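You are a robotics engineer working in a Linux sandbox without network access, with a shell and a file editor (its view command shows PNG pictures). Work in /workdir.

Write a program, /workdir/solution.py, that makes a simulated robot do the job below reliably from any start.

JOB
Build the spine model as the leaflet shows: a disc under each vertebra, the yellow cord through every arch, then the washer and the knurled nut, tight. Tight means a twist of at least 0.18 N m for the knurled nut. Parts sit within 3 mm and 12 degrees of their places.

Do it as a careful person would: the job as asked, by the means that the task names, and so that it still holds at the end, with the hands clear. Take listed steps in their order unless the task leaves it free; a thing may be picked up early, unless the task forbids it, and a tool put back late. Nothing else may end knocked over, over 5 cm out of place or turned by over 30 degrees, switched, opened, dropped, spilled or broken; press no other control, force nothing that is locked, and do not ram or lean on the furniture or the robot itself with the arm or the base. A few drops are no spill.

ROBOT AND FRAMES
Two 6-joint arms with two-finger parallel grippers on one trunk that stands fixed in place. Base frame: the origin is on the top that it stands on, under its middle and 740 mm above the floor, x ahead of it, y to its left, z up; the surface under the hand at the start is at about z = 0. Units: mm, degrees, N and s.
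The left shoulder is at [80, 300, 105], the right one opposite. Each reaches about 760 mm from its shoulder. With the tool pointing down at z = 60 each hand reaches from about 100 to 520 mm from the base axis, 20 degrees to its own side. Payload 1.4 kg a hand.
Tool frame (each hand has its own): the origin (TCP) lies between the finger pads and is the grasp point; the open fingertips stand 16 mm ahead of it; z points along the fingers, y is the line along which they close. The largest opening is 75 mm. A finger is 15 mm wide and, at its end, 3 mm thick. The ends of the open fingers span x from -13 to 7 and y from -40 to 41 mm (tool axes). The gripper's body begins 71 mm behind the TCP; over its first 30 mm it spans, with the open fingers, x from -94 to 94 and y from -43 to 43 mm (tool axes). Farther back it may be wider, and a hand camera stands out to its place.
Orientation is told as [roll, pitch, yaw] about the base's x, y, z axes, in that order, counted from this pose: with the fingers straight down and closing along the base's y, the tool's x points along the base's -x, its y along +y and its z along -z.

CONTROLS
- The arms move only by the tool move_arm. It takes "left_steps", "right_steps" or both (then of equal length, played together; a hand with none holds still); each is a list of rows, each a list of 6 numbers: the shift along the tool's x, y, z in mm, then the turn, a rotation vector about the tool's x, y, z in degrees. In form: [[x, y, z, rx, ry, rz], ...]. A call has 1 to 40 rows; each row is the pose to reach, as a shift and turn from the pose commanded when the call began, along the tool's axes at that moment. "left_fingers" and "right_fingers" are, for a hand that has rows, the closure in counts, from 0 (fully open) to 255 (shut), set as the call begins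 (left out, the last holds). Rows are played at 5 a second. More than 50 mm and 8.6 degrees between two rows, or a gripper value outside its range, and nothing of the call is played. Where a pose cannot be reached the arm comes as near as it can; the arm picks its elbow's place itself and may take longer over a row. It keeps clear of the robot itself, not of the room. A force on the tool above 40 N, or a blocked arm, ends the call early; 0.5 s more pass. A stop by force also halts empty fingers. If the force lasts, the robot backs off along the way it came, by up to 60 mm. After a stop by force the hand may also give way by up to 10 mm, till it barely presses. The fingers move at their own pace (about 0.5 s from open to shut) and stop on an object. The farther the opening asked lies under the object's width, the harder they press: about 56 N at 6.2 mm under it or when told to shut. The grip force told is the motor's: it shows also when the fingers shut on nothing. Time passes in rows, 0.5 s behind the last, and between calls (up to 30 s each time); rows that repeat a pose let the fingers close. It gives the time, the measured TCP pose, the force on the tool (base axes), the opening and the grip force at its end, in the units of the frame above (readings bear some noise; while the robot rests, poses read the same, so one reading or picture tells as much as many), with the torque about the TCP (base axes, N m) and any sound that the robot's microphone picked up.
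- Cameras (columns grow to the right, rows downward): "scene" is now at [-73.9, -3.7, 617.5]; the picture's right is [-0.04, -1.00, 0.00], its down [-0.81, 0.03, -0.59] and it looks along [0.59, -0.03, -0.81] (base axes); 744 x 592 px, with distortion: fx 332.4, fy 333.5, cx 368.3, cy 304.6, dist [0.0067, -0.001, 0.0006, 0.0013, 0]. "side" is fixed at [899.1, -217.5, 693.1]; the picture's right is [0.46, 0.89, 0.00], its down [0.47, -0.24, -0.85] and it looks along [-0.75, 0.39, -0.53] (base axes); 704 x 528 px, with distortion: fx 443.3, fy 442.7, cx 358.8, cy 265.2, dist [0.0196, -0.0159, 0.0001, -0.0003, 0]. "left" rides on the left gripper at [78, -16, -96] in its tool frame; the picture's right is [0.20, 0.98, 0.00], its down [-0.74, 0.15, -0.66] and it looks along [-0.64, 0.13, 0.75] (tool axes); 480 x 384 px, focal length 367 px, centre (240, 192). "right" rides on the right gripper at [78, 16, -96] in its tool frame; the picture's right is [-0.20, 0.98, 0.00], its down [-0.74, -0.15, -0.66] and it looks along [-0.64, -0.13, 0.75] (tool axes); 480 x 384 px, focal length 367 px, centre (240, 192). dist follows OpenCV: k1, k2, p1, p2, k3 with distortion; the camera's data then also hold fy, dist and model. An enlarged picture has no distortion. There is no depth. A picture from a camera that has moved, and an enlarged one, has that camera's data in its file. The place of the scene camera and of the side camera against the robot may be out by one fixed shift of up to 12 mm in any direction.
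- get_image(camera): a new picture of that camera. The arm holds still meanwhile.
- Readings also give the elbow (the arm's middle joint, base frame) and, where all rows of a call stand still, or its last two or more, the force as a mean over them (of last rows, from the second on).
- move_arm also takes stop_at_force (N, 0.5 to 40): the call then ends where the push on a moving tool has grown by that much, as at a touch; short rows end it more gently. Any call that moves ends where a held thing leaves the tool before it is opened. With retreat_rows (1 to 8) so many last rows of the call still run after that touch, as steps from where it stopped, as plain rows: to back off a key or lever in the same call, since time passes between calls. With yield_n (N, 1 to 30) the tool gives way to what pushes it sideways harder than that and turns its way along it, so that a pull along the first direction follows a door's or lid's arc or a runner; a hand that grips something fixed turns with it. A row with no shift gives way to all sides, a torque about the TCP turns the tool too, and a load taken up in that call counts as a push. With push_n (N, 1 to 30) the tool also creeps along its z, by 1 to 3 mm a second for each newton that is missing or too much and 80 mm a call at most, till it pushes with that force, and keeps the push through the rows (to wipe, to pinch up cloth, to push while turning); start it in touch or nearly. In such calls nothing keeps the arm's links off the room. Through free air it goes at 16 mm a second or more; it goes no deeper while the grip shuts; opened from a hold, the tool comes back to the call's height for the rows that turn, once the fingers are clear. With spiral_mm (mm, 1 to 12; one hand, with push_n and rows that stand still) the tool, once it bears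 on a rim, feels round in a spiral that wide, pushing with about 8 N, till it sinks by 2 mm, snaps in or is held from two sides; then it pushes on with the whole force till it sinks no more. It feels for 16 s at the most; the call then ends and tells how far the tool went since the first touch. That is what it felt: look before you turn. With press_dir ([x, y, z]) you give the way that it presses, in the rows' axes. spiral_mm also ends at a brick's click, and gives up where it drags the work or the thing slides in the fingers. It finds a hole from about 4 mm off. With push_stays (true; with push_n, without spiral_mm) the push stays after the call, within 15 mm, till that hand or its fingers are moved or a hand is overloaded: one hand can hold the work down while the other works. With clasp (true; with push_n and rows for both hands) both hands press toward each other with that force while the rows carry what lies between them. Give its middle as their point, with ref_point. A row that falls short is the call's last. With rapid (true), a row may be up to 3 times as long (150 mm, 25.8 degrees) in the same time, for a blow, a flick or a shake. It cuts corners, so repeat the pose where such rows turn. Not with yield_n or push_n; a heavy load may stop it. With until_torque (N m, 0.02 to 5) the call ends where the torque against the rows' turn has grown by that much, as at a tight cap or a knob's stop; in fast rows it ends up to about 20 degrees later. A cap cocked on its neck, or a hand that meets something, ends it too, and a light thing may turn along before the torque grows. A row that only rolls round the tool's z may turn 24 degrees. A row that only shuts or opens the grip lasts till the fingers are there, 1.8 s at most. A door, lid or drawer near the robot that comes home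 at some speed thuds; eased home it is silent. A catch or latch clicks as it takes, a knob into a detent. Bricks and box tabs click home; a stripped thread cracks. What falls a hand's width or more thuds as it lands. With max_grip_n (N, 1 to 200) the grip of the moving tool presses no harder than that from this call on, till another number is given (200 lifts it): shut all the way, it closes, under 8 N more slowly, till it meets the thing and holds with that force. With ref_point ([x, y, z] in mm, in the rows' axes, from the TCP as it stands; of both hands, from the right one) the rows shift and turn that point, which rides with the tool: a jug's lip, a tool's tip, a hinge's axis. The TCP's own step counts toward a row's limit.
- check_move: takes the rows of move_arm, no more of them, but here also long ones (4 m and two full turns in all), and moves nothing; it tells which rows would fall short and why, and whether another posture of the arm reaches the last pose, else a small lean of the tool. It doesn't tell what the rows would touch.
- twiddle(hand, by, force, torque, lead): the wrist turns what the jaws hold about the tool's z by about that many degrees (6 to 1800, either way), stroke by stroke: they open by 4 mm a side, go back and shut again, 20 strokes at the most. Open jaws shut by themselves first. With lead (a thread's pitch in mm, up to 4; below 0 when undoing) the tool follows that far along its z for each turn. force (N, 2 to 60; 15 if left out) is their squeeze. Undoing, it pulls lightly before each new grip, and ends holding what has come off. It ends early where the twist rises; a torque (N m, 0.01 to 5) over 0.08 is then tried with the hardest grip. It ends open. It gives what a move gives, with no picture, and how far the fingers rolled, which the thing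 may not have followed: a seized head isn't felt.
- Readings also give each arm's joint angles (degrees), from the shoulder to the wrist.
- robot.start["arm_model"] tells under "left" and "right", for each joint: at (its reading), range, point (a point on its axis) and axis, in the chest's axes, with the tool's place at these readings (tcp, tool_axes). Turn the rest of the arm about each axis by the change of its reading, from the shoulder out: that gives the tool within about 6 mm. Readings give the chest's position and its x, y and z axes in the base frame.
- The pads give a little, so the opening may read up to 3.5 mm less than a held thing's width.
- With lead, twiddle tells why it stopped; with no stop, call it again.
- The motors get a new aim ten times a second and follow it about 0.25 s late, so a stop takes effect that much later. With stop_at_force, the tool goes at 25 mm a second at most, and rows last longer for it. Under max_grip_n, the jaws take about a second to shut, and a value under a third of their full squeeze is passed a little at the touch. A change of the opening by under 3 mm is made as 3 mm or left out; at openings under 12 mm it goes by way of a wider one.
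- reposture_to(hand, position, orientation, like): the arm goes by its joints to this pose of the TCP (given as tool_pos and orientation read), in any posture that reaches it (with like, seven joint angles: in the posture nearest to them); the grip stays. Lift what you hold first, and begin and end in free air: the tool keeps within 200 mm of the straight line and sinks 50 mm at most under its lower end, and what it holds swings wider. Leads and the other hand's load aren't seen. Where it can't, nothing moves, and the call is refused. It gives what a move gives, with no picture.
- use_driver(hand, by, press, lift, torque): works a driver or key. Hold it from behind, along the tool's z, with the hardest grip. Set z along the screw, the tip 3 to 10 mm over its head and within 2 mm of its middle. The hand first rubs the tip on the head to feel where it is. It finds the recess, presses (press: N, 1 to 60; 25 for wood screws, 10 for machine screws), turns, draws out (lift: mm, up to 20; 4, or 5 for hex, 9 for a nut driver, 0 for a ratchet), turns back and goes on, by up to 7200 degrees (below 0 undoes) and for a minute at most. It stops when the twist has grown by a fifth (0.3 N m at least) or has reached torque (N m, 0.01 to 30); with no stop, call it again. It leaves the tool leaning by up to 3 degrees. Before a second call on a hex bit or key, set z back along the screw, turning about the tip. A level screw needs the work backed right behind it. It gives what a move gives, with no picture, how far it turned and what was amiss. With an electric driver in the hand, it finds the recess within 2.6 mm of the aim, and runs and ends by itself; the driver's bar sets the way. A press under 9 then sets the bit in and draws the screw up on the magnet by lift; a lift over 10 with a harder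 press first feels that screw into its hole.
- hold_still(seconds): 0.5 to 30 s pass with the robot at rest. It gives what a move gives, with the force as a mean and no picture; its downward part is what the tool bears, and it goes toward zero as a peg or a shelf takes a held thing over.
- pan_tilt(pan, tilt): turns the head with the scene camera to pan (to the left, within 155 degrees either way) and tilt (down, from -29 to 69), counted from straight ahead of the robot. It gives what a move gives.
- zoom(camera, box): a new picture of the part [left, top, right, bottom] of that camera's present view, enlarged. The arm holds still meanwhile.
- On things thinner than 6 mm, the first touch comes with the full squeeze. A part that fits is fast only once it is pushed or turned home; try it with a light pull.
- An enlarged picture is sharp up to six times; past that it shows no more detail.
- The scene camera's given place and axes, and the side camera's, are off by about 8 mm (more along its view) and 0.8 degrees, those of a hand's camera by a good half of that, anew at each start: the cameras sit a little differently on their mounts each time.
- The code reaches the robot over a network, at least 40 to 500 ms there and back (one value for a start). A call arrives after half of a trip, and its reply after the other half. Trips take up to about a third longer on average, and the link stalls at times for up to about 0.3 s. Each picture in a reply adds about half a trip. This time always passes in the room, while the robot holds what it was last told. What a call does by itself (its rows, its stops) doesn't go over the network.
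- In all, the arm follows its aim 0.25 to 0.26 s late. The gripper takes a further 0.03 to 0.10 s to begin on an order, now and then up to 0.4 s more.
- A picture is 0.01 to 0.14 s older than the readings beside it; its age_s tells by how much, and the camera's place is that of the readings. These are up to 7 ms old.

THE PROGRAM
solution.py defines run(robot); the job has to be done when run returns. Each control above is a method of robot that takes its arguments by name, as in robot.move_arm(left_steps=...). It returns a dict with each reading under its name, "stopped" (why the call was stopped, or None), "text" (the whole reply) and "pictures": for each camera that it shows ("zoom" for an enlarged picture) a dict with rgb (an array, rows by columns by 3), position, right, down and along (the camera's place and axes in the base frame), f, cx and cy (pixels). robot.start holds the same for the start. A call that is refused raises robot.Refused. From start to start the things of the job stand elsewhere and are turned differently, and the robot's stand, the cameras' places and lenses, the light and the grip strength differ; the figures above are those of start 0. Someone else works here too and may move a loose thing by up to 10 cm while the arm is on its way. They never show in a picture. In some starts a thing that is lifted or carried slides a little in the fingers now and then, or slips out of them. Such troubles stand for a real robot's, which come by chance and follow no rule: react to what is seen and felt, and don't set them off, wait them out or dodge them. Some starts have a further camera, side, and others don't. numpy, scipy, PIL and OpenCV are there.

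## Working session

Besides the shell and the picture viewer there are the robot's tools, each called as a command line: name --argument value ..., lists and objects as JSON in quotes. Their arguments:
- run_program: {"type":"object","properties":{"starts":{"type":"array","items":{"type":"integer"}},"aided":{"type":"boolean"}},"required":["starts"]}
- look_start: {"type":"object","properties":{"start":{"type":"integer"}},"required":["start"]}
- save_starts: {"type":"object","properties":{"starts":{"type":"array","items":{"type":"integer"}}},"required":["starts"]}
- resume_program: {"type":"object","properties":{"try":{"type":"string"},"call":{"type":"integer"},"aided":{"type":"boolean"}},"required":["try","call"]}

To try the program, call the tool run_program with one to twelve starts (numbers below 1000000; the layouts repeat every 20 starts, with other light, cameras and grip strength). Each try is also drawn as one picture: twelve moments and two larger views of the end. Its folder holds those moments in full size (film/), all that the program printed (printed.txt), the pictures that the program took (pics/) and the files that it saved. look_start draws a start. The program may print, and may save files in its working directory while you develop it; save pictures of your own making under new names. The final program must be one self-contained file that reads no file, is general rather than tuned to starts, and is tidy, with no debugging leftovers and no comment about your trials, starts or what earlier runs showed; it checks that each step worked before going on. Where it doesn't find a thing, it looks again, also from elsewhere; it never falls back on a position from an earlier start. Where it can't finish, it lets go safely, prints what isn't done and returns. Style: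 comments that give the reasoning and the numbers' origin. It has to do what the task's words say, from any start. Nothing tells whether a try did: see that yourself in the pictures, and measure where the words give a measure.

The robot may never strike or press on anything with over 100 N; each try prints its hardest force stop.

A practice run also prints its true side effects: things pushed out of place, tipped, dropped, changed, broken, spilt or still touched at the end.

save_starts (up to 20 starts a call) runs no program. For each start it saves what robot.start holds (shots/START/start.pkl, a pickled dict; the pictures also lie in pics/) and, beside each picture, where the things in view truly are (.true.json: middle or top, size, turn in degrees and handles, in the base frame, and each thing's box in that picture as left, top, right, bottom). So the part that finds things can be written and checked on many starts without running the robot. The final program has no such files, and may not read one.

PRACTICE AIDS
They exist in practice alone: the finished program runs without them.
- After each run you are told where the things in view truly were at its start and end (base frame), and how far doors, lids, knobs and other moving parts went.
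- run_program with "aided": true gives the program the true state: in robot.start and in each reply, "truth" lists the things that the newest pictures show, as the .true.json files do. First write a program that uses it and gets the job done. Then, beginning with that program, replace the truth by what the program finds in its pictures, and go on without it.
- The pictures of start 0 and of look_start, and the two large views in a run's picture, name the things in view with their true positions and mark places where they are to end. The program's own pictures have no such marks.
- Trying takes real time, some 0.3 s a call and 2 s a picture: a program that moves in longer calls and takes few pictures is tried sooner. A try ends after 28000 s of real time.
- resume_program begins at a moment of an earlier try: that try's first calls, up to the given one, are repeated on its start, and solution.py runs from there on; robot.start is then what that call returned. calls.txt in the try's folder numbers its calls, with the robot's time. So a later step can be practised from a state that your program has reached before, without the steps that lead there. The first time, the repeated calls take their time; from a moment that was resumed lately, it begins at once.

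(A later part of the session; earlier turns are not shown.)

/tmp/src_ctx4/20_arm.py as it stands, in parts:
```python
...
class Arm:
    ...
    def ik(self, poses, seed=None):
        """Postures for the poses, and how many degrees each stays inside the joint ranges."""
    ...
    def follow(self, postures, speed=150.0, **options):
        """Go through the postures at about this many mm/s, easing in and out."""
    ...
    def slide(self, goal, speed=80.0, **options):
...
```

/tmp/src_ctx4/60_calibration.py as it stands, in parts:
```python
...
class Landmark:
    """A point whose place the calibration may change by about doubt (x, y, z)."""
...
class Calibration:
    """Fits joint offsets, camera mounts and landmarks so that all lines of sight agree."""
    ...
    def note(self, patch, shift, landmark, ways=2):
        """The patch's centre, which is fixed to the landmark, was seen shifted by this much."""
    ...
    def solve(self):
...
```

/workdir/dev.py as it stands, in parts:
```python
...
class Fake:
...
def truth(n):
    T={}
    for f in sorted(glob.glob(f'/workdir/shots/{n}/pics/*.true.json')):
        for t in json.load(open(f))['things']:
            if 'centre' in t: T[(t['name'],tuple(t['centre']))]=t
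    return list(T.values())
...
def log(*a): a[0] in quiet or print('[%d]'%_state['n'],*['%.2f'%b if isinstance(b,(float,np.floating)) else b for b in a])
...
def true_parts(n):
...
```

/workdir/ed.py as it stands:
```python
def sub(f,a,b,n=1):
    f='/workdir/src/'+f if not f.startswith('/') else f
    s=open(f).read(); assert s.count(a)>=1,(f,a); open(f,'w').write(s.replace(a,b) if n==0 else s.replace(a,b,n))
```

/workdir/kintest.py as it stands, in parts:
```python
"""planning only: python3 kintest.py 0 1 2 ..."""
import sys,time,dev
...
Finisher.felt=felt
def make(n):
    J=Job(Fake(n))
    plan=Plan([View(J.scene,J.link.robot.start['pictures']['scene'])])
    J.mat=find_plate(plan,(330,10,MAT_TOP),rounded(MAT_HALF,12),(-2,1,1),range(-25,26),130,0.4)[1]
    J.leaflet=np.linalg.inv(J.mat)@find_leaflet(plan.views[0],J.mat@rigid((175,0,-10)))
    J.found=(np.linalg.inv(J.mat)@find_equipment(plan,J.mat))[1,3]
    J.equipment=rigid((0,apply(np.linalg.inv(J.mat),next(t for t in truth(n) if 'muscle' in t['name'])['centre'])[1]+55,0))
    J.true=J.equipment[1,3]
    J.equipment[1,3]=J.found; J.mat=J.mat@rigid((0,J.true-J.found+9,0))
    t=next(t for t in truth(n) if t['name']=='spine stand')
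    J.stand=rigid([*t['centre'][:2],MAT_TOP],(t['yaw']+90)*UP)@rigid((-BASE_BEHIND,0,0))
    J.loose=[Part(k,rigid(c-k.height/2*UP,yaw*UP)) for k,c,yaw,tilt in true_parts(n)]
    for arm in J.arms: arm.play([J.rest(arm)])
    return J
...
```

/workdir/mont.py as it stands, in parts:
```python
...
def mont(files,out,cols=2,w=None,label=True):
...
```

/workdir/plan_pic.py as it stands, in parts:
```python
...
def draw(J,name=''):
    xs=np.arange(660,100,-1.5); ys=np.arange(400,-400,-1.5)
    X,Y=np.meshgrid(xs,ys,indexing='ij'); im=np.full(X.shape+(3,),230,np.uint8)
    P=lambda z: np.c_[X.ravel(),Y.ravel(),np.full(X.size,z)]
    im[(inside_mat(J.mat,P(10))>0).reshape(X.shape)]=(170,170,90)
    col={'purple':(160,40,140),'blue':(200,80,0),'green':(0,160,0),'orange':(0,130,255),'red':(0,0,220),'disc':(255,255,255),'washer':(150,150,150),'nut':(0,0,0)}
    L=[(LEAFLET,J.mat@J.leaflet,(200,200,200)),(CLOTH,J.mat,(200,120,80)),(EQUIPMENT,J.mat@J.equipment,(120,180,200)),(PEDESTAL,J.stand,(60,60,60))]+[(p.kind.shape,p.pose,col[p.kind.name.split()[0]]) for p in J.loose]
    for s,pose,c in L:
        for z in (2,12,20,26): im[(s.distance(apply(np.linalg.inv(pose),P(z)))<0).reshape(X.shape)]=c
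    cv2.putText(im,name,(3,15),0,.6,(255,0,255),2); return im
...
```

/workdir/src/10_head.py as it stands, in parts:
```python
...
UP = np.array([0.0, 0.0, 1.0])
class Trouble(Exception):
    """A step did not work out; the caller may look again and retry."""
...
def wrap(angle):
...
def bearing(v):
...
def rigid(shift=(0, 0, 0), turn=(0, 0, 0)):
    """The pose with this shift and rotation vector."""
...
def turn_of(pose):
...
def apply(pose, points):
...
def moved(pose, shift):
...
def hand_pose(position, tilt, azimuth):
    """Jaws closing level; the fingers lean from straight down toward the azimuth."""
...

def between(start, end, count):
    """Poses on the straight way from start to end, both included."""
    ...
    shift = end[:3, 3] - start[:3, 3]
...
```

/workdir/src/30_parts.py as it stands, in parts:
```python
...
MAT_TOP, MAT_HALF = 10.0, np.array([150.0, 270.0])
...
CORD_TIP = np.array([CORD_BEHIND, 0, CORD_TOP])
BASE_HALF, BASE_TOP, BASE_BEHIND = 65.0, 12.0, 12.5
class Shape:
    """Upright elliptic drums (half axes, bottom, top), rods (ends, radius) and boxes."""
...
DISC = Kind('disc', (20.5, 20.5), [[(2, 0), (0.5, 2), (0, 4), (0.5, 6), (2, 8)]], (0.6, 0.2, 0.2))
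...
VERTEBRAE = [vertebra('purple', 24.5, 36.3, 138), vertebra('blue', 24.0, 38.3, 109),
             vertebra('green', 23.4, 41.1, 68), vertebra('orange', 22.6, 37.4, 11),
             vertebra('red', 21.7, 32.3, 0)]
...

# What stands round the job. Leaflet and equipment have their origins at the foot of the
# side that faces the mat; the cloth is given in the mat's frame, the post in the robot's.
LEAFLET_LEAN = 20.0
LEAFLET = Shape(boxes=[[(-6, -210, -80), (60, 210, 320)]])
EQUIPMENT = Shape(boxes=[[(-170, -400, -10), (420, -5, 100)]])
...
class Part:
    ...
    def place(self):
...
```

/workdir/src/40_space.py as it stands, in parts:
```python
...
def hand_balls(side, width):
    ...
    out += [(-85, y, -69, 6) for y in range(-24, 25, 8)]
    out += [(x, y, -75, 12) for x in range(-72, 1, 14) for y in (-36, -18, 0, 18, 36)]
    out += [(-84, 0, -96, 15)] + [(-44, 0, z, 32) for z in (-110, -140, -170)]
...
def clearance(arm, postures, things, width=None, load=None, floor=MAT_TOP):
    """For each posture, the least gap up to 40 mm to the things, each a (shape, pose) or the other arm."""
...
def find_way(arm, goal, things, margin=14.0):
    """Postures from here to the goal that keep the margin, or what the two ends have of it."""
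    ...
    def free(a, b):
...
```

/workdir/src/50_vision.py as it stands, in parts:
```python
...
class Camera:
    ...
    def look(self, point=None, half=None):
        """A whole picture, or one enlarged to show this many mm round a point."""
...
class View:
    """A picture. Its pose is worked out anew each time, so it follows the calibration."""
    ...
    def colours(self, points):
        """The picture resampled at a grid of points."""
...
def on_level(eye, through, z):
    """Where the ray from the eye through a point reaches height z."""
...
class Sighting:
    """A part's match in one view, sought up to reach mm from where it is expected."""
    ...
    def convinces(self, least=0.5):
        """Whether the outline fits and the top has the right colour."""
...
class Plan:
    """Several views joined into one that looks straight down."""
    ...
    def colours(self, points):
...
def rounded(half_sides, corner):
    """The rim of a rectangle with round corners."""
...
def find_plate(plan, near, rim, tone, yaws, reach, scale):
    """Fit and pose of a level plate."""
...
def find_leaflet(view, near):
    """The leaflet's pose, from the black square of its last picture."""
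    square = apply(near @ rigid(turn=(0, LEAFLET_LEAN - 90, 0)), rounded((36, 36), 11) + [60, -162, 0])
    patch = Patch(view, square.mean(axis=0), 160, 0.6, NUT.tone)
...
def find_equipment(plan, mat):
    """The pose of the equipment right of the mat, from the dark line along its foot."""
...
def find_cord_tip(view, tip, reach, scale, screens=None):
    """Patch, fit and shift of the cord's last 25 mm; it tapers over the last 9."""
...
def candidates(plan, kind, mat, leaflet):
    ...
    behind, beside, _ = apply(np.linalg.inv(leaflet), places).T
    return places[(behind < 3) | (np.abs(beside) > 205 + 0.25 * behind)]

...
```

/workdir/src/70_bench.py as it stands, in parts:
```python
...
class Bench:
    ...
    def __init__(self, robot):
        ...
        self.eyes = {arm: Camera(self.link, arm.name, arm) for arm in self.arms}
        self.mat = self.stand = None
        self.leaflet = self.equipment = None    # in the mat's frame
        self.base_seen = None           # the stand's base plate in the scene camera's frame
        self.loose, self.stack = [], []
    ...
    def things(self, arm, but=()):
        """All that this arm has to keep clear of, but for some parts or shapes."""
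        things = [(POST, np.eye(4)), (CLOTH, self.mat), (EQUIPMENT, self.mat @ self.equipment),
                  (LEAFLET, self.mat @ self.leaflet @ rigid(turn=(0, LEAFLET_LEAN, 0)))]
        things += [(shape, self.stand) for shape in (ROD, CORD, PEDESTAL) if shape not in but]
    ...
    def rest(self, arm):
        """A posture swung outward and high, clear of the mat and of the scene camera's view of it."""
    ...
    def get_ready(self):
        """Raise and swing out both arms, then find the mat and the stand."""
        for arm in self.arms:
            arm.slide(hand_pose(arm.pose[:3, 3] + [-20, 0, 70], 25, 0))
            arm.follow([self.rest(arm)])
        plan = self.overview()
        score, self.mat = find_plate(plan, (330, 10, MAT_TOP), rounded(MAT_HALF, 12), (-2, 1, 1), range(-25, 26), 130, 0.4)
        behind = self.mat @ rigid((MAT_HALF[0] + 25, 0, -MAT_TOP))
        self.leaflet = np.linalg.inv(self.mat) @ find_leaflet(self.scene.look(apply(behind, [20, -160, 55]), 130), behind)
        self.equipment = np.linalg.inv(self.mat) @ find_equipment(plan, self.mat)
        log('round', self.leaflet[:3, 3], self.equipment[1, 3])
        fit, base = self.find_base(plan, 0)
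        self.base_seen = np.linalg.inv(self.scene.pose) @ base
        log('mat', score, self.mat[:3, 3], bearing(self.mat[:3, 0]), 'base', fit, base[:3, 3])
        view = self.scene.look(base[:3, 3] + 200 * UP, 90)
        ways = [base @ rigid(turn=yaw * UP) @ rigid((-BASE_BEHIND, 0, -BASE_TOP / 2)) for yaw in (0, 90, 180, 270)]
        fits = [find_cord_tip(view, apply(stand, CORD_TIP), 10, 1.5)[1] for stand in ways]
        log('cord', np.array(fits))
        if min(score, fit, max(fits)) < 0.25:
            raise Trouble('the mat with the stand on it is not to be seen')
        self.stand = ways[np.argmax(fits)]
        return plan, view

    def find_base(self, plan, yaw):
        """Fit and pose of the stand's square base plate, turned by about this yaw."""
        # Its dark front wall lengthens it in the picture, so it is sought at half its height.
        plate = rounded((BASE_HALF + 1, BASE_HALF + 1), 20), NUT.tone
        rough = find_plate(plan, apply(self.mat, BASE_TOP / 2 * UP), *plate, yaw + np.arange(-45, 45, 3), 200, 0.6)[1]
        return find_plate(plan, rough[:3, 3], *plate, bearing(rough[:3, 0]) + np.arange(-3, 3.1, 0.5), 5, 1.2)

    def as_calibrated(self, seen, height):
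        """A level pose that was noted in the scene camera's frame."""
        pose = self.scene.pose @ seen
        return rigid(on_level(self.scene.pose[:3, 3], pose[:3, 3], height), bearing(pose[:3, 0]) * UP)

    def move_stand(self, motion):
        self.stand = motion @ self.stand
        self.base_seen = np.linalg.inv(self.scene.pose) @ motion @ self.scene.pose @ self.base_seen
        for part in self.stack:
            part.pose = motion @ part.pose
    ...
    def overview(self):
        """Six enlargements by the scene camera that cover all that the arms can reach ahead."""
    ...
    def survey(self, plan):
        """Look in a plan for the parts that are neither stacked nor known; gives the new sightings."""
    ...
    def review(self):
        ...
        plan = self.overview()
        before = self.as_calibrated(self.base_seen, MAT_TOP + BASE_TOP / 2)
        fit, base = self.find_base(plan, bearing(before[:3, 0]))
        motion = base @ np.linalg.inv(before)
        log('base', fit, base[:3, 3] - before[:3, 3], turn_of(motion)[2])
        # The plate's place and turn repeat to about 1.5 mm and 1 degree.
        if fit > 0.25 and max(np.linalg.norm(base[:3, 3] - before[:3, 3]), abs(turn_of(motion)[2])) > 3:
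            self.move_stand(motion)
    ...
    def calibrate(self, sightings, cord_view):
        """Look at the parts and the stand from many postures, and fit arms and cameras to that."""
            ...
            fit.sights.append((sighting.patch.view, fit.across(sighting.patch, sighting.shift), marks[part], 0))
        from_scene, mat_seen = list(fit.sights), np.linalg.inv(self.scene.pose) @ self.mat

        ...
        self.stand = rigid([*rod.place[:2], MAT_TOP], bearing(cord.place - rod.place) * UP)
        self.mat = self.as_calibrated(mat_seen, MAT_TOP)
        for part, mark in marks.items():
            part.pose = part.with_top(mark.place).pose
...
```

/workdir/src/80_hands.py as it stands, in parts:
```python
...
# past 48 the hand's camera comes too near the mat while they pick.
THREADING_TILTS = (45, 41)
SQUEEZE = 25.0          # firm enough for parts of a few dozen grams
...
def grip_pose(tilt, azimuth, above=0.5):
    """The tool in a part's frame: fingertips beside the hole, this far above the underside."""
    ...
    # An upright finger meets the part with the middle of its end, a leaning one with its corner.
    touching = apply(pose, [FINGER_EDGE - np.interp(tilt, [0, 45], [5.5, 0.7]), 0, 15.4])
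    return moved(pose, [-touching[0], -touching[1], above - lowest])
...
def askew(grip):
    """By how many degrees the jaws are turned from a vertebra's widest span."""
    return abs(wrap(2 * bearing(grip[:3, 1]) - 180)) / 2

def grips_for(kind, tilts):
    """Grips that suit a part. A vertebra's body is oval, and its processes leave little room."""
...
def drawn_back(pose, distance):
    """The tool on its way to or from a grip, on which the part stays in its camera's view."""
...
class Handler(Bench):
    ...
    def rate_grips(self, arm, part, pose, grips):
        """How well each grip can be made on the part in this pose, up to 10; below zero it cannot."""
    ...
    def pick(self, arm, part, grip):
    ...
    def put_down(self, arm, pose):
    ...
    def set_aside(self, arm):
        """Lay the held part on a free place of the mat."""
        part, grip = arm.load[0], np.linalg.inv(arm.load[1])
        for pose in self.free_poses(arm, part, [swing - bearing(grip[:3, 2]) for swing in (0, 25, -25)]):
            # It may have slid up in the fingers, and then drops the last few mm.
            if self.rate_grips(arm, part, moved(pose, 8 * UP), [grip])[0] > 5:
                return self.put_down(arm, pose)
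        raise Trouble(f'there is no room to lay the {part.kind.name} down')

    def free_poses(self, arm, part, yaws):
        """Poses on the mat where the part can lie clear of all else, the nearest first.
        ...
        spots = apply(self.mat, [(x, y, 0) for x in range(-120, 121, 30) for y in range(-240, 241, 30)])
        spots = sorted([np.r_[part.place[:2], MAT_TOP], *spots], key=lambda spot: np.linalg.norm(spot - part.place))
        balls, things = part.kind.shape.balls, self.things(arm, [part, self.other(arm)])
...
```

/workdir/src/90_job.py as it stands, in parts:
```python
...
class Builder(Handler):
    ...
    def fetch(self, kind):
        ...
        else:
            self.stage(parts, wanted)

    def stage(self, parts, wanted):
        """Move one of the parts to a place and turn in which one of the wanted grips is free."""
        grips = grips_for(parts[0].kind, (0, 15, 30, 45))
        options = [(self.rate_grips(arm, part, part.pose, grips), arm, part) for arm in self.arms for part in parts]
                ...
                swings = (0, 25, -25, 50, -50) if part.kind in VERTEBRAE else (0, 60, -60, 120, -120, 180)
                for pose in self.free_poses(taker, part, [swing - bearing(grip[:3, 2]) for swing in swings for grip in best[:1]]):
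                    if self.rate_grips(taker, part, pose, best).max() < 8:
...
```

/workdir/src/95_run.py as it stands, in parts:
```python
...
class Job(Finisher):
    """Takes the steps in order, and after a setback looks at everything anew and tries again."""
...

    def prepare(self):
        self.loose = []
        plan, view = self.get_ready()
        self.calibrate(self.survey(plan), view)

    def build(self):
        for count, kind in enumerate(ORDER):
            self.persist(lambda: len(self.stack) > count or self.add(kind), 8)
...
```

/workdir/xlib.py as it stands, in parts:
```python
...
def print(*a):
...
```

View /tmp/a.png

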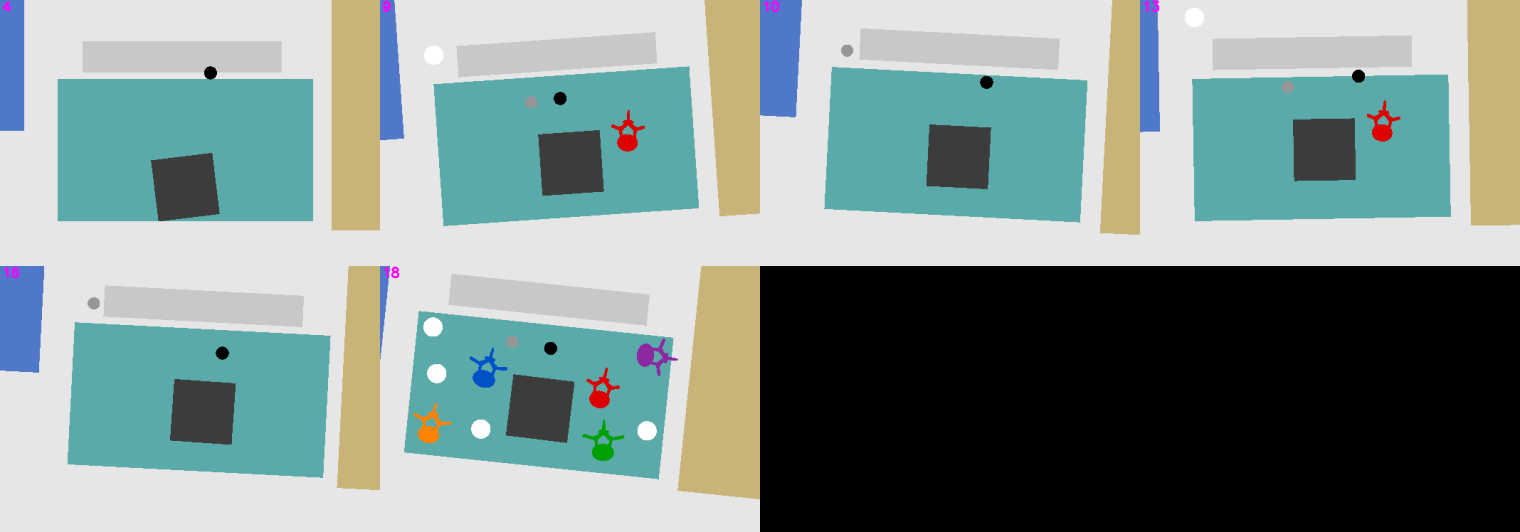

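```bash
cd /workdir && cat > /tmp/t3.py <<'E'
import sys; sys.path.insert(0,'/workdir')
from kintest import *
M={}
for n in range(20):
    J=make(n); v=View(J.scene,J.link.robot.start['pictures']['scene'])
    p=J.link.robot.start['pictures']['scene']
    K=np.array([[p['f'],0,p['cx']-.5],[0,p['fy'],p['cy']-.5],[0,0,1]]); K2=K.copy(); K2[1,1]=p['f']
    v.rgb=cv2.undistort(v.rgb,K,np.array(p['dist'],float),None,K2)
    fit=Calibration([J.scene])
    for reach in (35,5):
        fit.sights=[]
        for k,c,yaw,tilt in true_parts(n):
            if tilt>3: continue
            part=Part(k,rigid(c-k.height/2*UP,yaw*UP)); s=Sighting(v,part,reach,1.0)
            if s.convinces(): fit.note(s.patch,s.shift,Landmark(part.top,(.3,.3,.3)))
        tip=apply(J.stand,CORD_TIP); patch,score,shift=find_cord_tip(v,tip,reach,1.2)
        if score>.5: fit.note(patch,shift,Landmark(tip,(.3,.3,.5)))
        fit.solve()
    M[n]=(J.scene.mount.copy(),v.rgb); print(n,len(fit.sights),'%.1f'%fit.stray,end=' | ')
pickle.dump(M,open('/workdir/mounts.pkl','wb'))
f=[f for n in range(20) for f in glob.glob(f'/workdir/shots/{n}/pics/*side.png')]; print(f)
mont([cv2.imread(x) for x in f[:4]],'/tmp/a.png',2,704)
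E
python3 /tmp/t3.py
```

```text
0 11 0.6 | 1 13 0.4 | 2 11 0.6 | 3 13 0.4 | 4 13 0.4 | 5 12 0.7 | 6 12 0.6 | 7 10 0.6 | 8 12 0.4 | 9 11 0.5 | 10 11 0.5 | 11 11 0.5 | 12 11 0.4 | 13 10 0.6 | 14 9 0.5 | 15 13 0.4 | 16 12 0.6 | 17 12 0.4 | 18 12 0.5 | 19 12 0.5 | ['/workdir/shots/0/pics/000_side.png', '/workdir/shots/1/pics/000_side.png', '/workdir/shots/2/pics/000_side.png', '/workdir/shots/3/pics/000_side.png', '/workdir/shots/4/pics/000_side.png', '/workdir/shots/5/pics/000_side.png', '/workdir/shots/6/pics/000_side.png', '/workdir/shots/7/pics/000_side.png', '/workdir/shots/8/pics/000_side.png', '/workdir/shots/9/pics/000_side.png', '/workdir/shots/10/pics/000_side.png', '/workdir/shots/11/pics/000_side.png', '/workdir/shots/12/pics/000_side.png', '/workdir/shots/13/pics/000_side.png', '/workdir/shots/14/pics/000_side.png', '/workdir/shots/15/pics/000_side.png', '/workdir/shots/16/pics/000_side.png', '/workdir/shots/17/pics/000_side.png', '/workdir/shots/18/pics/000_side.png', '/workdir/shots/19/pics/000_side.png']
```

View /tmp/a.png

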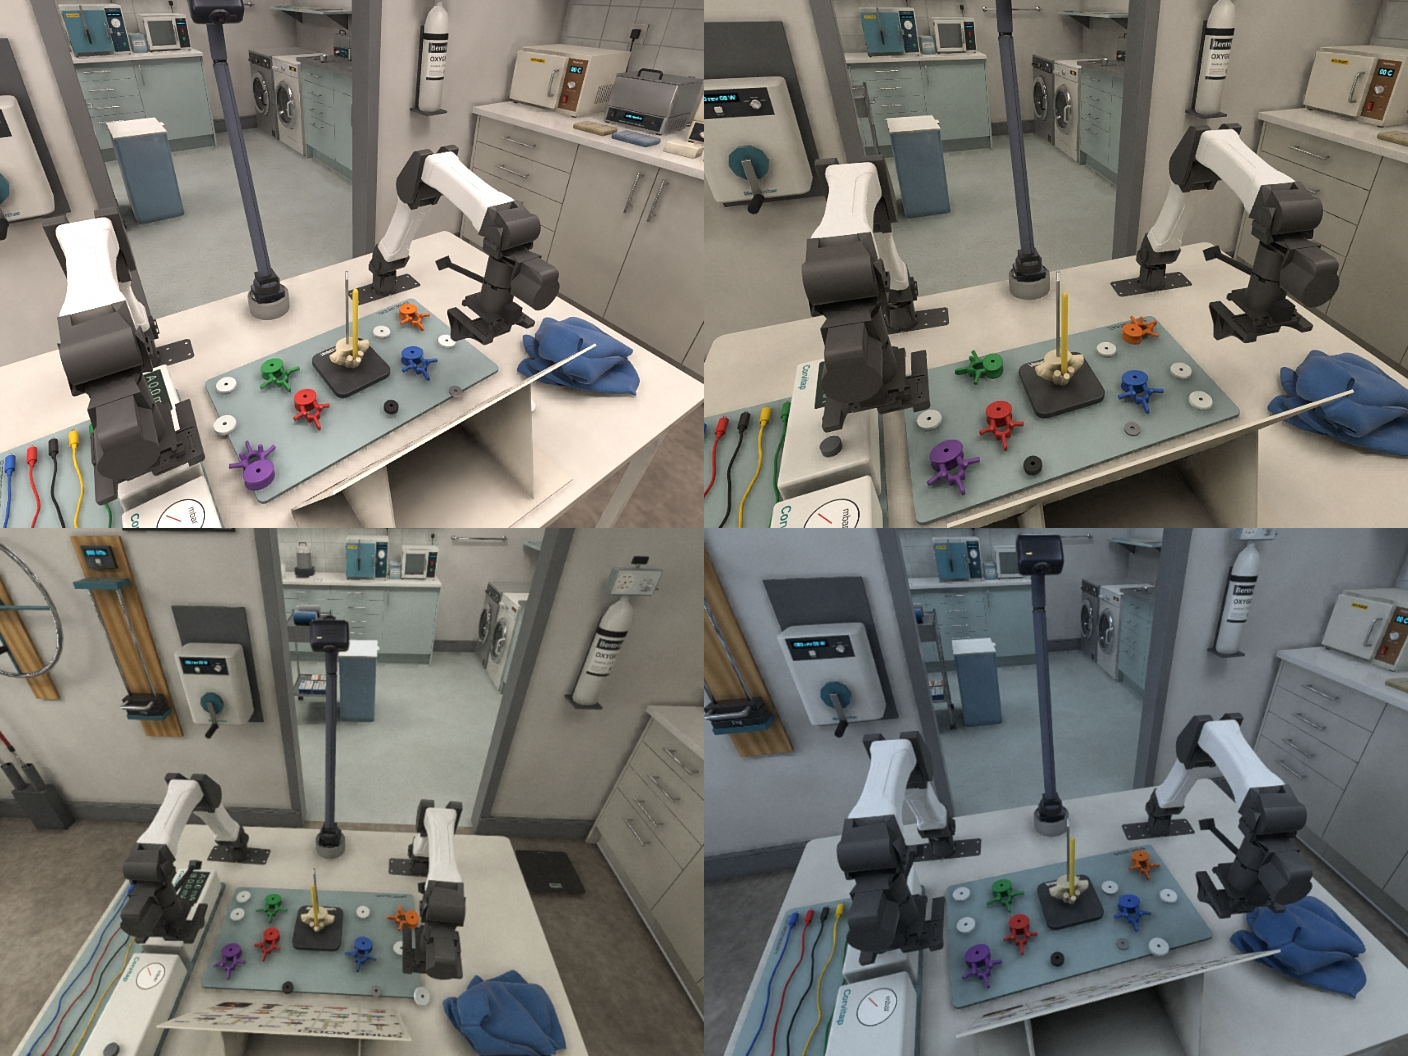

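```bash
cd /workdir && cat > /tmp/t.py <<'E'
import sys; sys.path.insert(0,'/workdir')
from kintest import *
M=pickle.load(open('/workdir/mounts.pkl','rb')); V=[]
for n in range(20):
    J=Job(Fake(n)); v=View(J.scene,J.link.robot.start['pictures']['scene']); J.scene.mount[:],v.rgb=M[n]
    rim=rounded(MAT_HALF,12)
    mat=find_plate(Plan([v]),(330,10,MAT_TOP),rim,(-2,1,1),range(-25,26),130,0.4)[1]
    mat=find_plate(Plan([v]),mat[:3,3],rim,(-2,1,1),bearing(mat[:3,0])+np.arange(-1,1.1,.25),5,1)[1]
    p=find_leaflet(v,mat@rigid((175,0,-10))); V.append((v,p)); print(n,(np.linalg.inv(mat)@p)[:2,3].round(),end=' ')
out=[]
for lean in (20,25):
    u,w=np.meshgrid(np.arange(250,-250,-1.),np.arange(340,-40,-1.))
    m=np.mean([v.colours(apply(p@rigid((0,0,0),(0,20,0))@rigid((0,0,60),(0,lean-20,0))@rigid((0,0,-60)),np.dstack([0*u,u,w])))[:,:,::-1] for v,p in V],axis=0)
    m=np.clip((m-100)*2.5,0,255).astype(np.uint8).copy(); m[::4,50]=m[::4,450]=m[340,::4]=m[40,::4]=(0,0,255); out.append(m)
mont(out,'/tmp/a.png',2,750)
E
python3 /tmp/t.py
```

```text
0 [170. -20.] 1 [166.  -7.] 2 [168.   5.] 3 [164. -18.] 4 [170.   5.] 5 [165. -62.] 6 [187.  -3.] 7 [173.   2.] 8 [171.  -0.] 9 [162.   5.] 10 [169.   4.] 11 [168.   6.] 12 [168.   5.] 13 [172.  16.] 14 [168.   5.] 15 [167. -17.] 16 [167.   5.] 17 [168.   5.] 18 [170.   1.] 19 [187.  -9.] 
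```

View /tmp/a.png

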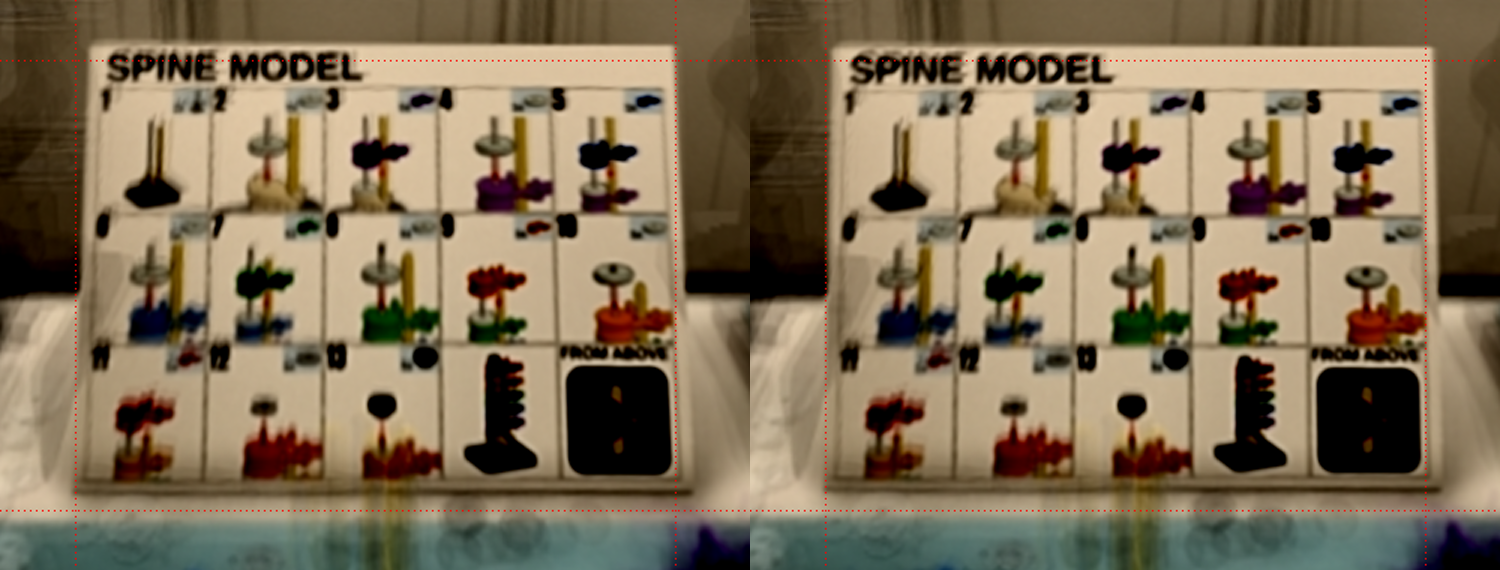

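```bash
cd /workdir && python3 - <<'E'
from ed import sub
sub('30_parts.py','LEAFLET_LEAN = 20.0','LEAFLET_LEAN = 30.0')
sub('50_vision.py','rounded((36, 36), 11) + [60, -162, 0]','rounded((35.5, 35.5), 11) + [48, -160, 0]')
sub('/tmp/t.py','for lean in (20,25):','for lean in (30,):')
sub('/tmp/t.py','rigid((0,0,0),(0,20,0))@rigid((0,0,60),(0,lean-20,0))@rigid((0,0,-60))','rigid((0,0,0),(0,30,0))')
sub('/tmp/t.py',"'/tmp/a.png',2,750","'/tmp/a.png',1,750")
E
python3 /tmp/t.py
```

```text
0 [182. -25.] 1 [179. -15.] 2 [180.  -2.] 3 [176. -25.] 4 [183.  -1.] 5 [176. -70.] 6 [200. -10.] 7 [185.  -4.] 8 [184.  -7.] 9 [174.  -1.] 10 [182.  -2.] 11 [180.  -2.] 12 [180.  -1.] 13 [185.  10.] 14 [179.  -1.] 15 [179. -23.] 16 [181.  -0.] 17 [180.  -2.] 18 [183.  -3.] 19 [199. -16.] 
```

View /tmp/a.png

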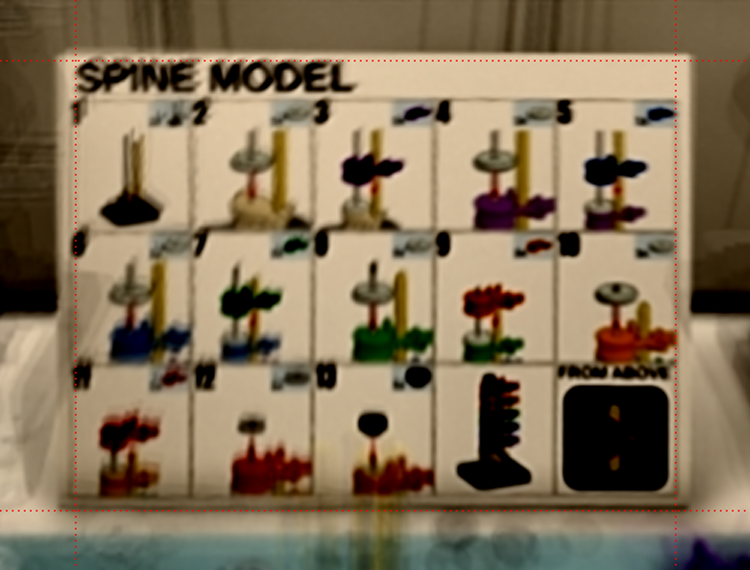

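```bash
cd /workdir && python3 - <<'E'
from ed import sub
import re
sub('30_parts.py','LEAFLET = Shape(boxes=[[(-6, -210, -80), (60, 210, 320)]])','LEAFLET = Shape(boxes=[[(-2, -210, 0), (6, 210, 305)], [(0, -160, 0), (130, 160, 230)]])')
sub('30_parts.py','''# What stands round the job. Leaflet and equipment have their origins at the foot of the
# side that faces the mat; the cloth is given in the mat's frame, the post in the robot's.''','''# What stands round the job. The leaflet (A3, on two fins) and the equipment have their origins at
# the foot of the side that faces the mat; the cloth is in the mat's frame, the post in the robot's.''')
sub('50_vision.py','np.abs(beside) > 205','np.abs(beside) > 210')
sub('10_head.py','''def between(''','''def heading(pose):
    """The azimuth of a hand's pose."""
    return wrap(bearing(pose[:3, 1]) - 90)


def between(''')
for f in ('80_hands.py','90_job.py','92_nut.py'):
    s=open('src/'+f).read()
    s=re.sub(r'bearing\(\((part\.pose @ grips\[k\]|self\.stand @ grip)\)\[:3, 2\]\)',r'heading(\1)',s)
    s=re.sub(r'bearing\(([\w.]+(?:\([\w, ]+\))?(?:\[0\])?)\[:3, 2\]\)',r'heading(\1)',s)
    open('src/'+f,'w').write(s)
sub('80_hands.py','abs(wrap(2 * bearing(grip[:3, 1]) - 180)) / 2','abs(wrap(2 * heading(grip))) / 2')
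f='70_bench.py'
sub(f,'''self.mat = self.stand = None
        self.leaflet = self.equipment = None    # in the mat's frame''','self.mat = self.leaflet = self.equipment = self.stand = None')
sub(f,'self.mat @ self.equipment','self.equipment',0); sub(f,'self.mat @ self.leaflet','self.leaflet',0)
s=open('src/'+f).read(); i=s.index('        plan = self.overview()\n        score, self.mat'); j=s.index('    def find_base')
s=s[:i]+'''        plan = self.overview()
        self.find_surroundings(plan)
        fit, base = self.find_base(plan, 0)
        self.base_seen = np.linalg.inv(self.scene.pose) @ base
        view = self.scene.look(base[:3, 3] + 200 * UP, 90)
        ways = [base @ rigid(turn=yaw * UP) @ rigid((-BASE_BEHIND, 0, -BASE_TOP / 2)) for yaw in (0, 90, 180, 270)]
        fits = [find_cord_tip(view, apply(stand, CORD_TIP), 10, 1.5)[1] for stand in ways]
        log('base', fit, base[:3, 3], 'cord', np.array(fits))
        if min(fit, max(fits)) < 0.25:
            raise Trouble('the stand is not to be seen')
        self.stand = ways[np.argmax(fits)]
        self.loose = []
        self.calibrate(self.survey(plan), view)
        self.find_surroundings(plan)

    def find_surroundings(self, plan):
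        mat = rounded(MAT_HALF, 12), (-2, 1, 1)
        score, rough = find_plate(plan, (330, 10, MAT_TOP), *mat, range(-25, 26), 130, 0.4)
        if score < 0.25:
            raise Trouble('the mat is not to be seen')
        self.mat = find_plate(plan, rough[:3, 3], *mat, bearing(rough[:3, 0]) + np.arange(-0.6, 0.7, 0.3), 4, 0.8)[1]
        behind = self.mat @ rigid((MAT_HALF[0] + 30, 0, -MAT_TOP))
        self.leaflet = find_leaflet(self.scene.look(apply(behind, [20, -160, 40]), 130), behind)
        self.equipment = find_equipment(plan, self.mat)
        log('mat', score, self.mat[:3, 3], bearing(self.mat[:3, 0]), apply(np.linalg.inv(self.mat), [self.leaflet[:3, 3], self.equipment[:3, 3]]).ravel())

'''+s[j:]
open('src/'+f,'w').write(s)
sub(f,'"""Raise and swing out both arms, then find the mat and the stand."""','"""Raise and swing out both arms, find everything on the table, and calibrate on it."""')
sub(f,'''            arm.slide(hand_pose(arm.pose[:3, 3] + [-20, 0, 70], 25, 0))
            arm.follow([self.rest(arm)])
''','''            if self.stand is None and arm.pose[2, 3] < 150:
                arm.slide(hand_pose(arm.pose[:3, 3] + [-20, 0, 70], 25, 0))
            arm.follow(find_way(arm, self.rest(arm), [] if self.stand is None else self.things(arm)))
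''')
sub(f,'from_scene, mat_seen = list(fit.sights), np.linalg.inv(self.scene.pose) @ self.mat','from_scene = list(fit.sights)')
sub(f,'        self.mat = self.as_calibrated(mat_seen, MAT_TOP)\n','')
sub(f,'''    def as_calibrated(self, seen, height):
        """A level pose that was noted in the scene camera's frame."""
        pose = self.scene.pose @ seen
        return rigid(on_level(self.scene.pose[:3, 3], pose[:3, 3], height), bearing(pose[:3, 0]) * UP)

''','')
sub(f,'''        self.base_seen = np.linalg.inv(self.scene.pose) @ base
''','')
sub(f,'''        self.calibrate(self.survey(plan), view)
        self.find_surroundings(plan)
''','''        self.calibrate(self.survey(plan), view)
        self.find_surroundings(plan)
        self.base = self.find_base(plan, bearing(self.stand[:3, 0]))[1]
''')
sub(f,"self.base_seen = None           # the stand's base plate in the scene camera's frame","self.base = None                # the stand's base plate as the scene camera sees it")
sub(f,'''        self.stand = motion @ self.stand
        self.base_seen = np.linalg.inv(self.scene.pose) @ motion @ self.scene.pose @ self.base_seen
''','''        self.stand, self.base = motion @ self.stand, motion @ self.base
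''')
sub(f,'''        before = self.as_calibrated(self.base_seen, MAT_TOP + BASE_TOP / 2)
        fit, base = self.find_base(plan, bearing(before[:3, 0]))
        motion = base @ np.linalg.inv(before)
        log('base', fit, base[:3, 3] - before[:3, 3], turn_of(motion)[2])
''','''        fit, base = self.find_base(plan, bearing(self.base[:3, 0]))
        motion = base @ np.linalg.inv(self.base)
        log('base', fit, (base - self.base)[:3, 3], turn_of(motion)[2])
''')
sub(f,'np.linalg.norm(base[:3, 3] - before[:3, 3]), abs(turn_of(motion)[2])) > 3','np.linalg.norm((base - self.base)[:3, 3]), abs(turn_of(motion)[2])) > 4')
sub('95_run.py','''    def prepare(self):
        self.loose = []
        plan, view = self.get_ready()
        self.calibrate(self.survey(plan), view)
''','''    def prepare(self):
        try:
            self.get_ready()
        except Trouble:
            self.get_ready()
''')
f='80_hands.py'
sub(f,'''        """Lay the held part on a free place of the mat."""
        part, grip = arm.load[0], np.linalg.inv(arm.load[1])
        for pose in self.free_poses(arm, part, [swing - heading(grip) for swing in (0, 25, -25)]):
            # It may have slid up in the fingers, and then drops the last few mm.
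            if self.rate_grips(arm, part, moved(pose, 8 * UP), [grip])[0] > 5:
                return self.put_down(arm, pose)
''','''        """Lay the held part on a new place, as near as may be to the open middle of this arm's side."""
        part, grip = arm.load[0], np.linalg.inv(arm.load[1])
        yaws = [swing - heading(grip) for swing in (0, 30, -30)]
        for pose in self.free_poses(arm, part, apply(self.mat, [0, 165 * arm.side, 0]), yaws):
            # It may have slid up in the fingers, and then drops the last few mm.
            if np.linalg.norm(pose[:3, 3] - part.place) > 40 and self.rate_grips(arm, part, moved(pose, 8 * UP), [grip])[0] > 5:
                return self.put_down(arm, pose)
''')
sub(f,'def free_poses(self, arm, part, yaws):','def free_poses(self, arm, part, near, yaws):')
sub(f,'sorted([np.r_[part.place[:2], MAT_TOP], *spots], key=lambda spot: np.linalg.norm(spot - part.place))','sorted([np.r_[near[:2], MAT_TOP], *spots], key=lambda spot: np.linalg.norm(spot - near))')
sub(f,'THREADING_TILTS = (45, 41)','THREADING_TILTS, ALL_TILTS = (45, 41), (0, 15, 30, 45)')
f='90_job.py'
sub(f,'''        else:
            self.stage(parts, wanted)
''','''        elif not self.stage(parts, wanted):
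            # Next best is to get it into the open, or else the parts that lie nearest to it.
            others = sorted(self.loose, key=lambda part: np.linalg.norm(part.place - parts[0].place))[1:4]
            if not any(self.shift(part) for part in parts + others):
                raise Trouble(f'no hand can get at the {kind.name}')

    def shift(self, part):
        """Set a part aside by its freest grip; tells whether there was one."""
        grips = grips_for(part.kind, ALL_TILTS)
        options = [(rating - 0.1 * askew(grip) * (part.kind in VERTEBRAE), arm, grip) for arm in self.arms
                   for rating, grip in zip(self.rate_grips(arm, part, part.pose, grips), grips) if rating > 0]
        if options:
            _, arm, grip = max(options, key=lambda option: option[0])
            log('shift', part.kind.name, arm.name)
            self.pick(arm, part, grip)
            self.set_aside(arm)
        return bool(options)
''')
sub(f,'"""Move one of the parts to a place and turn in which one of the wanted grips is free."""','"""Move one of the parts to a place and turn in which a wanted grip is free; tells whether it could."""')
sub(f,'(0, 15, 30, 45))','ALL_TILTS)')
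sub(f,'self.free_poses(taker, part, [','self.free_poses(taker, part, part.place, [')
sub(f,'''                        return self.put_down(arm, pose)
        raise Trouble(f'no hand can get at the {parts[0].kind.name}')
''','''                        self.put_down(arm, pose)
                        return True
        return False
''')
s=open('kintest.py').read(); i=s.index('def make(n)'); j=s.index("    t=next(t for t in truth(n) if t['name']=='spine stand')")
open('kintest.py','w').write(s[:i]+'''MOUNTS=pickle.load(open('/workdir/mounts.pkl','rb'))
dev.quiet|={'mat'}
def make(n):
    J=Job(Fake(n)); v=View(J.scene,J.link.robot.start['pictures']['scene']); J.scene.mount[:],v.rgb=MOUNTS[n]
    J.scene.look=lambda *a:v
    J.find_surroundings(Plan([v]))
'''+s[j:])
sub('/workdir/plan_pic.py','J.mat@J.leaflet','J.leaflet'); sub('/workdir/plan_pic.py','J.mat@J.equipment','J.equipment')
E
grep -n "bearing(.*\[:3, 2\]" src/*.py; ./kt
```

```text
src/90_job.py:94:                        log('stage', part.kind.name, arm.name, part.place, part.yaw, '->', pose[:3, 3], bearing(pose[:3, 0]), 'grip', grip[:3, 2], askew(grip))

 layout 0;stage purple r;shift washer left;TROUBLE the orange does not come to lie within reach;shift washer left;TROUBLE the orange does not come to lie within reach;shift washer left;TROUBLE the orange does not come to lie within reach;shift washer left;TROUBLE the orange does not come to lie within reach;shift washer left;TROUBLE the orange does not come to lie within reach;shift washer left;TROUBLE the orange does not come to lie within reach;shift washer left;TROUBLE the orange does not come to lie within reach;shift washer left;TROUBLE the orange does not come to lie within reach;FAILED the orange does not come to lie within reach;cpu 39;
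 layout 1;stage green l;stage orange l;cpu 12;
 layout 2;stage orange l;cpu 12;
 layout 3;cpu 12;
 layout 4;stage purple r;stage blue l;stage orange l;stage red l;cpu 22;
 layout 5;shift purple right;stage purple r;cpu 16;
 layout 6;cpu 11;
 layout 7;cpu 12;
 layout 8;stage orange l;cpu 11;
 layout 9;stage orange l;cpu 12;
 layout 10;stage orange l;cpu 12;
 layout 11;stage green l;cpu 17;
 layout 12;stage orange l;cpu 11;
 layout 13;shift washer left;TROUBLE the disc does not come to lie within reach;shift washer left;TROUBLE the disc does not come to lie within reach;shift washer left;TROUBLE the disc does not come to lie within reach;shift washer left;TROUBLE the disc does not come to lie within reach;shift washer left;TROUBLE the disc does not come to lie within reach;shift washer left;TROUBLE the disc does not come to lie within reach;shift washer left;TROUBLE the disc does not come to lie within reach;shift washer left;TROUBLE the disc does not come to lie within reach;FAILED the disc does not come to lie within reach;cpu 36;
 layout 14;stage orange l;cpu 11;
 layout 15;cpu 11;
 layout 16;stage disc r;cpu 12;
 layout 17;stage green l;stage orange l;cpu 14;
 layout 18;stage purple r;cpu 13;
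 layout 19;stage orange l;cpu 12;
```

```bash
cd /workdir && python3 why.py 0 13 2>&1 | grep -v -e Warn -e 'out.append' -e shift | cut -c1-250; python3 - <<'E'
from kintest import *
J=make(0); a=J.arms[0]; print(a.points[:2], a.range)
p=next(p for p in J.loose if 'orange' in p.kind.name); print(p.place,p.yaw)
for g in grips_for(p.kind,(0,15)):
    q,room=a.ik(np.array([drawn_back(p.pose@g,b) for b in (0,20,50)]))
    if room.min()>0: print(g[2,2].round(2),heading(g).round(),room,clearance(a,q,[],60,floor=-99),q[0].round())
E
```

```text
0 the orange vertebra does not come to lie within reach
  orange vertebra mat xy [-93. 213.   1.] yaw -3 leaflet [495.  74.] eq -241
   best rating -1.0 ['tilt 0 az 12 room 19 gap 0 CLOTH', 'tilt 15 az 17 room 22 gap -3 CLOTH']
13 the disc does not come to lie within reach
  disc mat xy [266. 269. -10.] yaw -158 leaflet [547.  26.] eq -291
   best rating -1.0 ['tilt 45 az -8 room 73 gap -2 LEAFLET', 'tilt 45 az -18 room 70 gap -3 LEAFLET']
[[ 60.  300.1  63.9]
 [ 80.  299.9 104.8]] [[-148.  173.]
 [ -88.  118.]
 [   2.  175.]
 [ -88.   88.]
 [   2.  178.]
 [-118.  118.]]
[198.54 285.39  10.5 ] -3.0000000000000004
-1.0 -15.0 [31.87 26.6  19.17] [-26.36 -26.69 -13.21] [  9. -16. 140.  56.  90.  -9.]
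-1.0 -10.0 [33.13 27.81 20.3 ] [-27.66 -26.04 -14.94] [  8. -15. 141.  55.  90.  -5.]
-1.0 -5.0 [33.15 27.82 20.32] [-24.64 -22.93 -12.38] [  7. -15. 141.  55.  90.  -1.]
-1.0 0.0 [33.15 27.82 20.31] [-20.25 -18.34  -8.51] [  5. -15. 141.  55.  90.   2.]
-1.0 5.0 [33.12 27.8  20.29] [-14.85 -12.65  -3.58] [  4. -15. 141.  55.  90.   6.]
-1.0 10.0 [33.08 27.75 20.25] [-8.72 -6.16  2.18] [  3. -16. 141.  55.  90.  10.]
-1.0 15.0 [31.79 26.53 19.09] [ 0.07  1.34 10.56] [  2. -16. 140.  56.  90.  14.]
-0.97 -20.0 [27.21 30.18 22.55] [-52.37 -37.42 -33.77] [  6. -34. 148.  52.  86. -17.]
-0.97 -15.0 [25.37 29.14 24.69] [-65.09 -46.29 -42.5 ] [  6. -34. 150.  50.  87. -12.]
-0.97 -10.0 [25.32 29.09 24.86] [-63.11 -45.84 -42.68] [  6. -34. 150.  50.  88.  -7.]
-0.97 -5.0 [25.3  29.06 24.95] [-54.42 -41.68 -38.3 ] [  6. -34. 150.  49.  90.  -2.]
-0.97 0.0 [25.3  29.07 24.94] [-44.66 -35.04 -30.79] [  6. -34. 150.  50.  91.   3.]
-0.97 5.0 [25.33 29.1  24.83] [-34.69 -27.03 -21.56] [  6. -34. 150.  50.  92.   8.]
-0.97 10.0 [25.39 29.16 24.63] [-24.68 -18.28 -11.43] [  6. -34. 150.  50.  93.  13.]
-0.97 15.0 [25.47 29.25 24.34] [-14.72  -9.15  -0.87] [  6. -34. 150.  50.  95.  18.]
-0.97 20.0 [27.34 29.73 22.09] [-3.49  3.64 11.67] [  6. -34. 148.  53.  96.  23.]
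```

```bash
cd /workdir && python3 - <<'E'
from ed import sub
sub('80_hands.py','(0, 15, 30, 45)','(-25, -12, 0, 15, 30, 45)')
sub('80_hands.py','np.interp(tilt, [0, 45], [5.5, 0.7])','np.interp(tilt, [-25, 0, 45], [10, 5.5, 0.7])')
sub('40_space.py','for y in (-36, -18, 0, 18, 36)','for y in (-32, -16, 0, 16, 32)')
from kintest import *
for n in range(20):
    J=make(n)
    for f in glob.glob(f'shots/{n}/pics/*.true.json'):
        t=[t for t in json.load(open(f))['things'] if 'short' in t['name'] and 'corners' in t]
        if t:
            c=apply(np.linalg.inv(J.mat),t[0]['corners']); print(n,c.min(0)[:2].round(),c.max(0)[0].round(),t[0]['top_z'],end=' | '); break
J=make(13); a=J.arms[0]; p=max((p for p in J.loose if p.kind is DISC),key=lambda p:p.place[0]); print()
for az in range(0,-61,-10):
    g=rigid(p.place)@grip_pose(45,az); q,room=a.ik(np.array([drawn_back(g,b) for b in (0,20,50)]))
    print(az,room.min().round(),[clearance(a,q,[t],55,floor=-99).round().tolist() for t in J.things(a)[1:4:2]])
mont([cv2.imread(glob.glob(f'shots/{n}/pics/*scene.png')[0])[60:380,20:420] for n in (13,9,16)],'/tmp/a.png',3,500)
E
```

```text
1 [ 73. 318.] 325.0 120.0 | 3 [ 86. 296.] 337.0 120.0 | 5 [ 74. 292.] 327.0 120.0 | 7 [ 68. 307.] 321.0 120.0 | 11 [ 70. 318.] 323.0 120.0 | 15 [ 88. 297.] 339.0 120.0 | 19 [103. 302.] 355.0 120.0 | 
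0 73.0 [[19.0, 20.0, 30.0], [-2.0, -3.0, 7.0]]
-10 73.0 [[12.0, 12.0, 22.0], [-1.0, -2.0, 14.0]]
-20 69.0 [[7.0, 5.0, 10.0], [-3.0, 2.0, 21.0]]
-30 64.0 [[-6.0, -11.0, -13.0], [-2.0, 8.0, 28.0]]
-40 55.0 [[-29.0, -35.0, -13.0], [1.0, 14.0, 35.0]]
-50 43.0 [[-49.0, -39.0, -13.0], [6.0, 20.0, 40.0]]
-60 25.0 [[-50.0, -39.0, -13.0], [13.0, 27.0, 40.0]]
```

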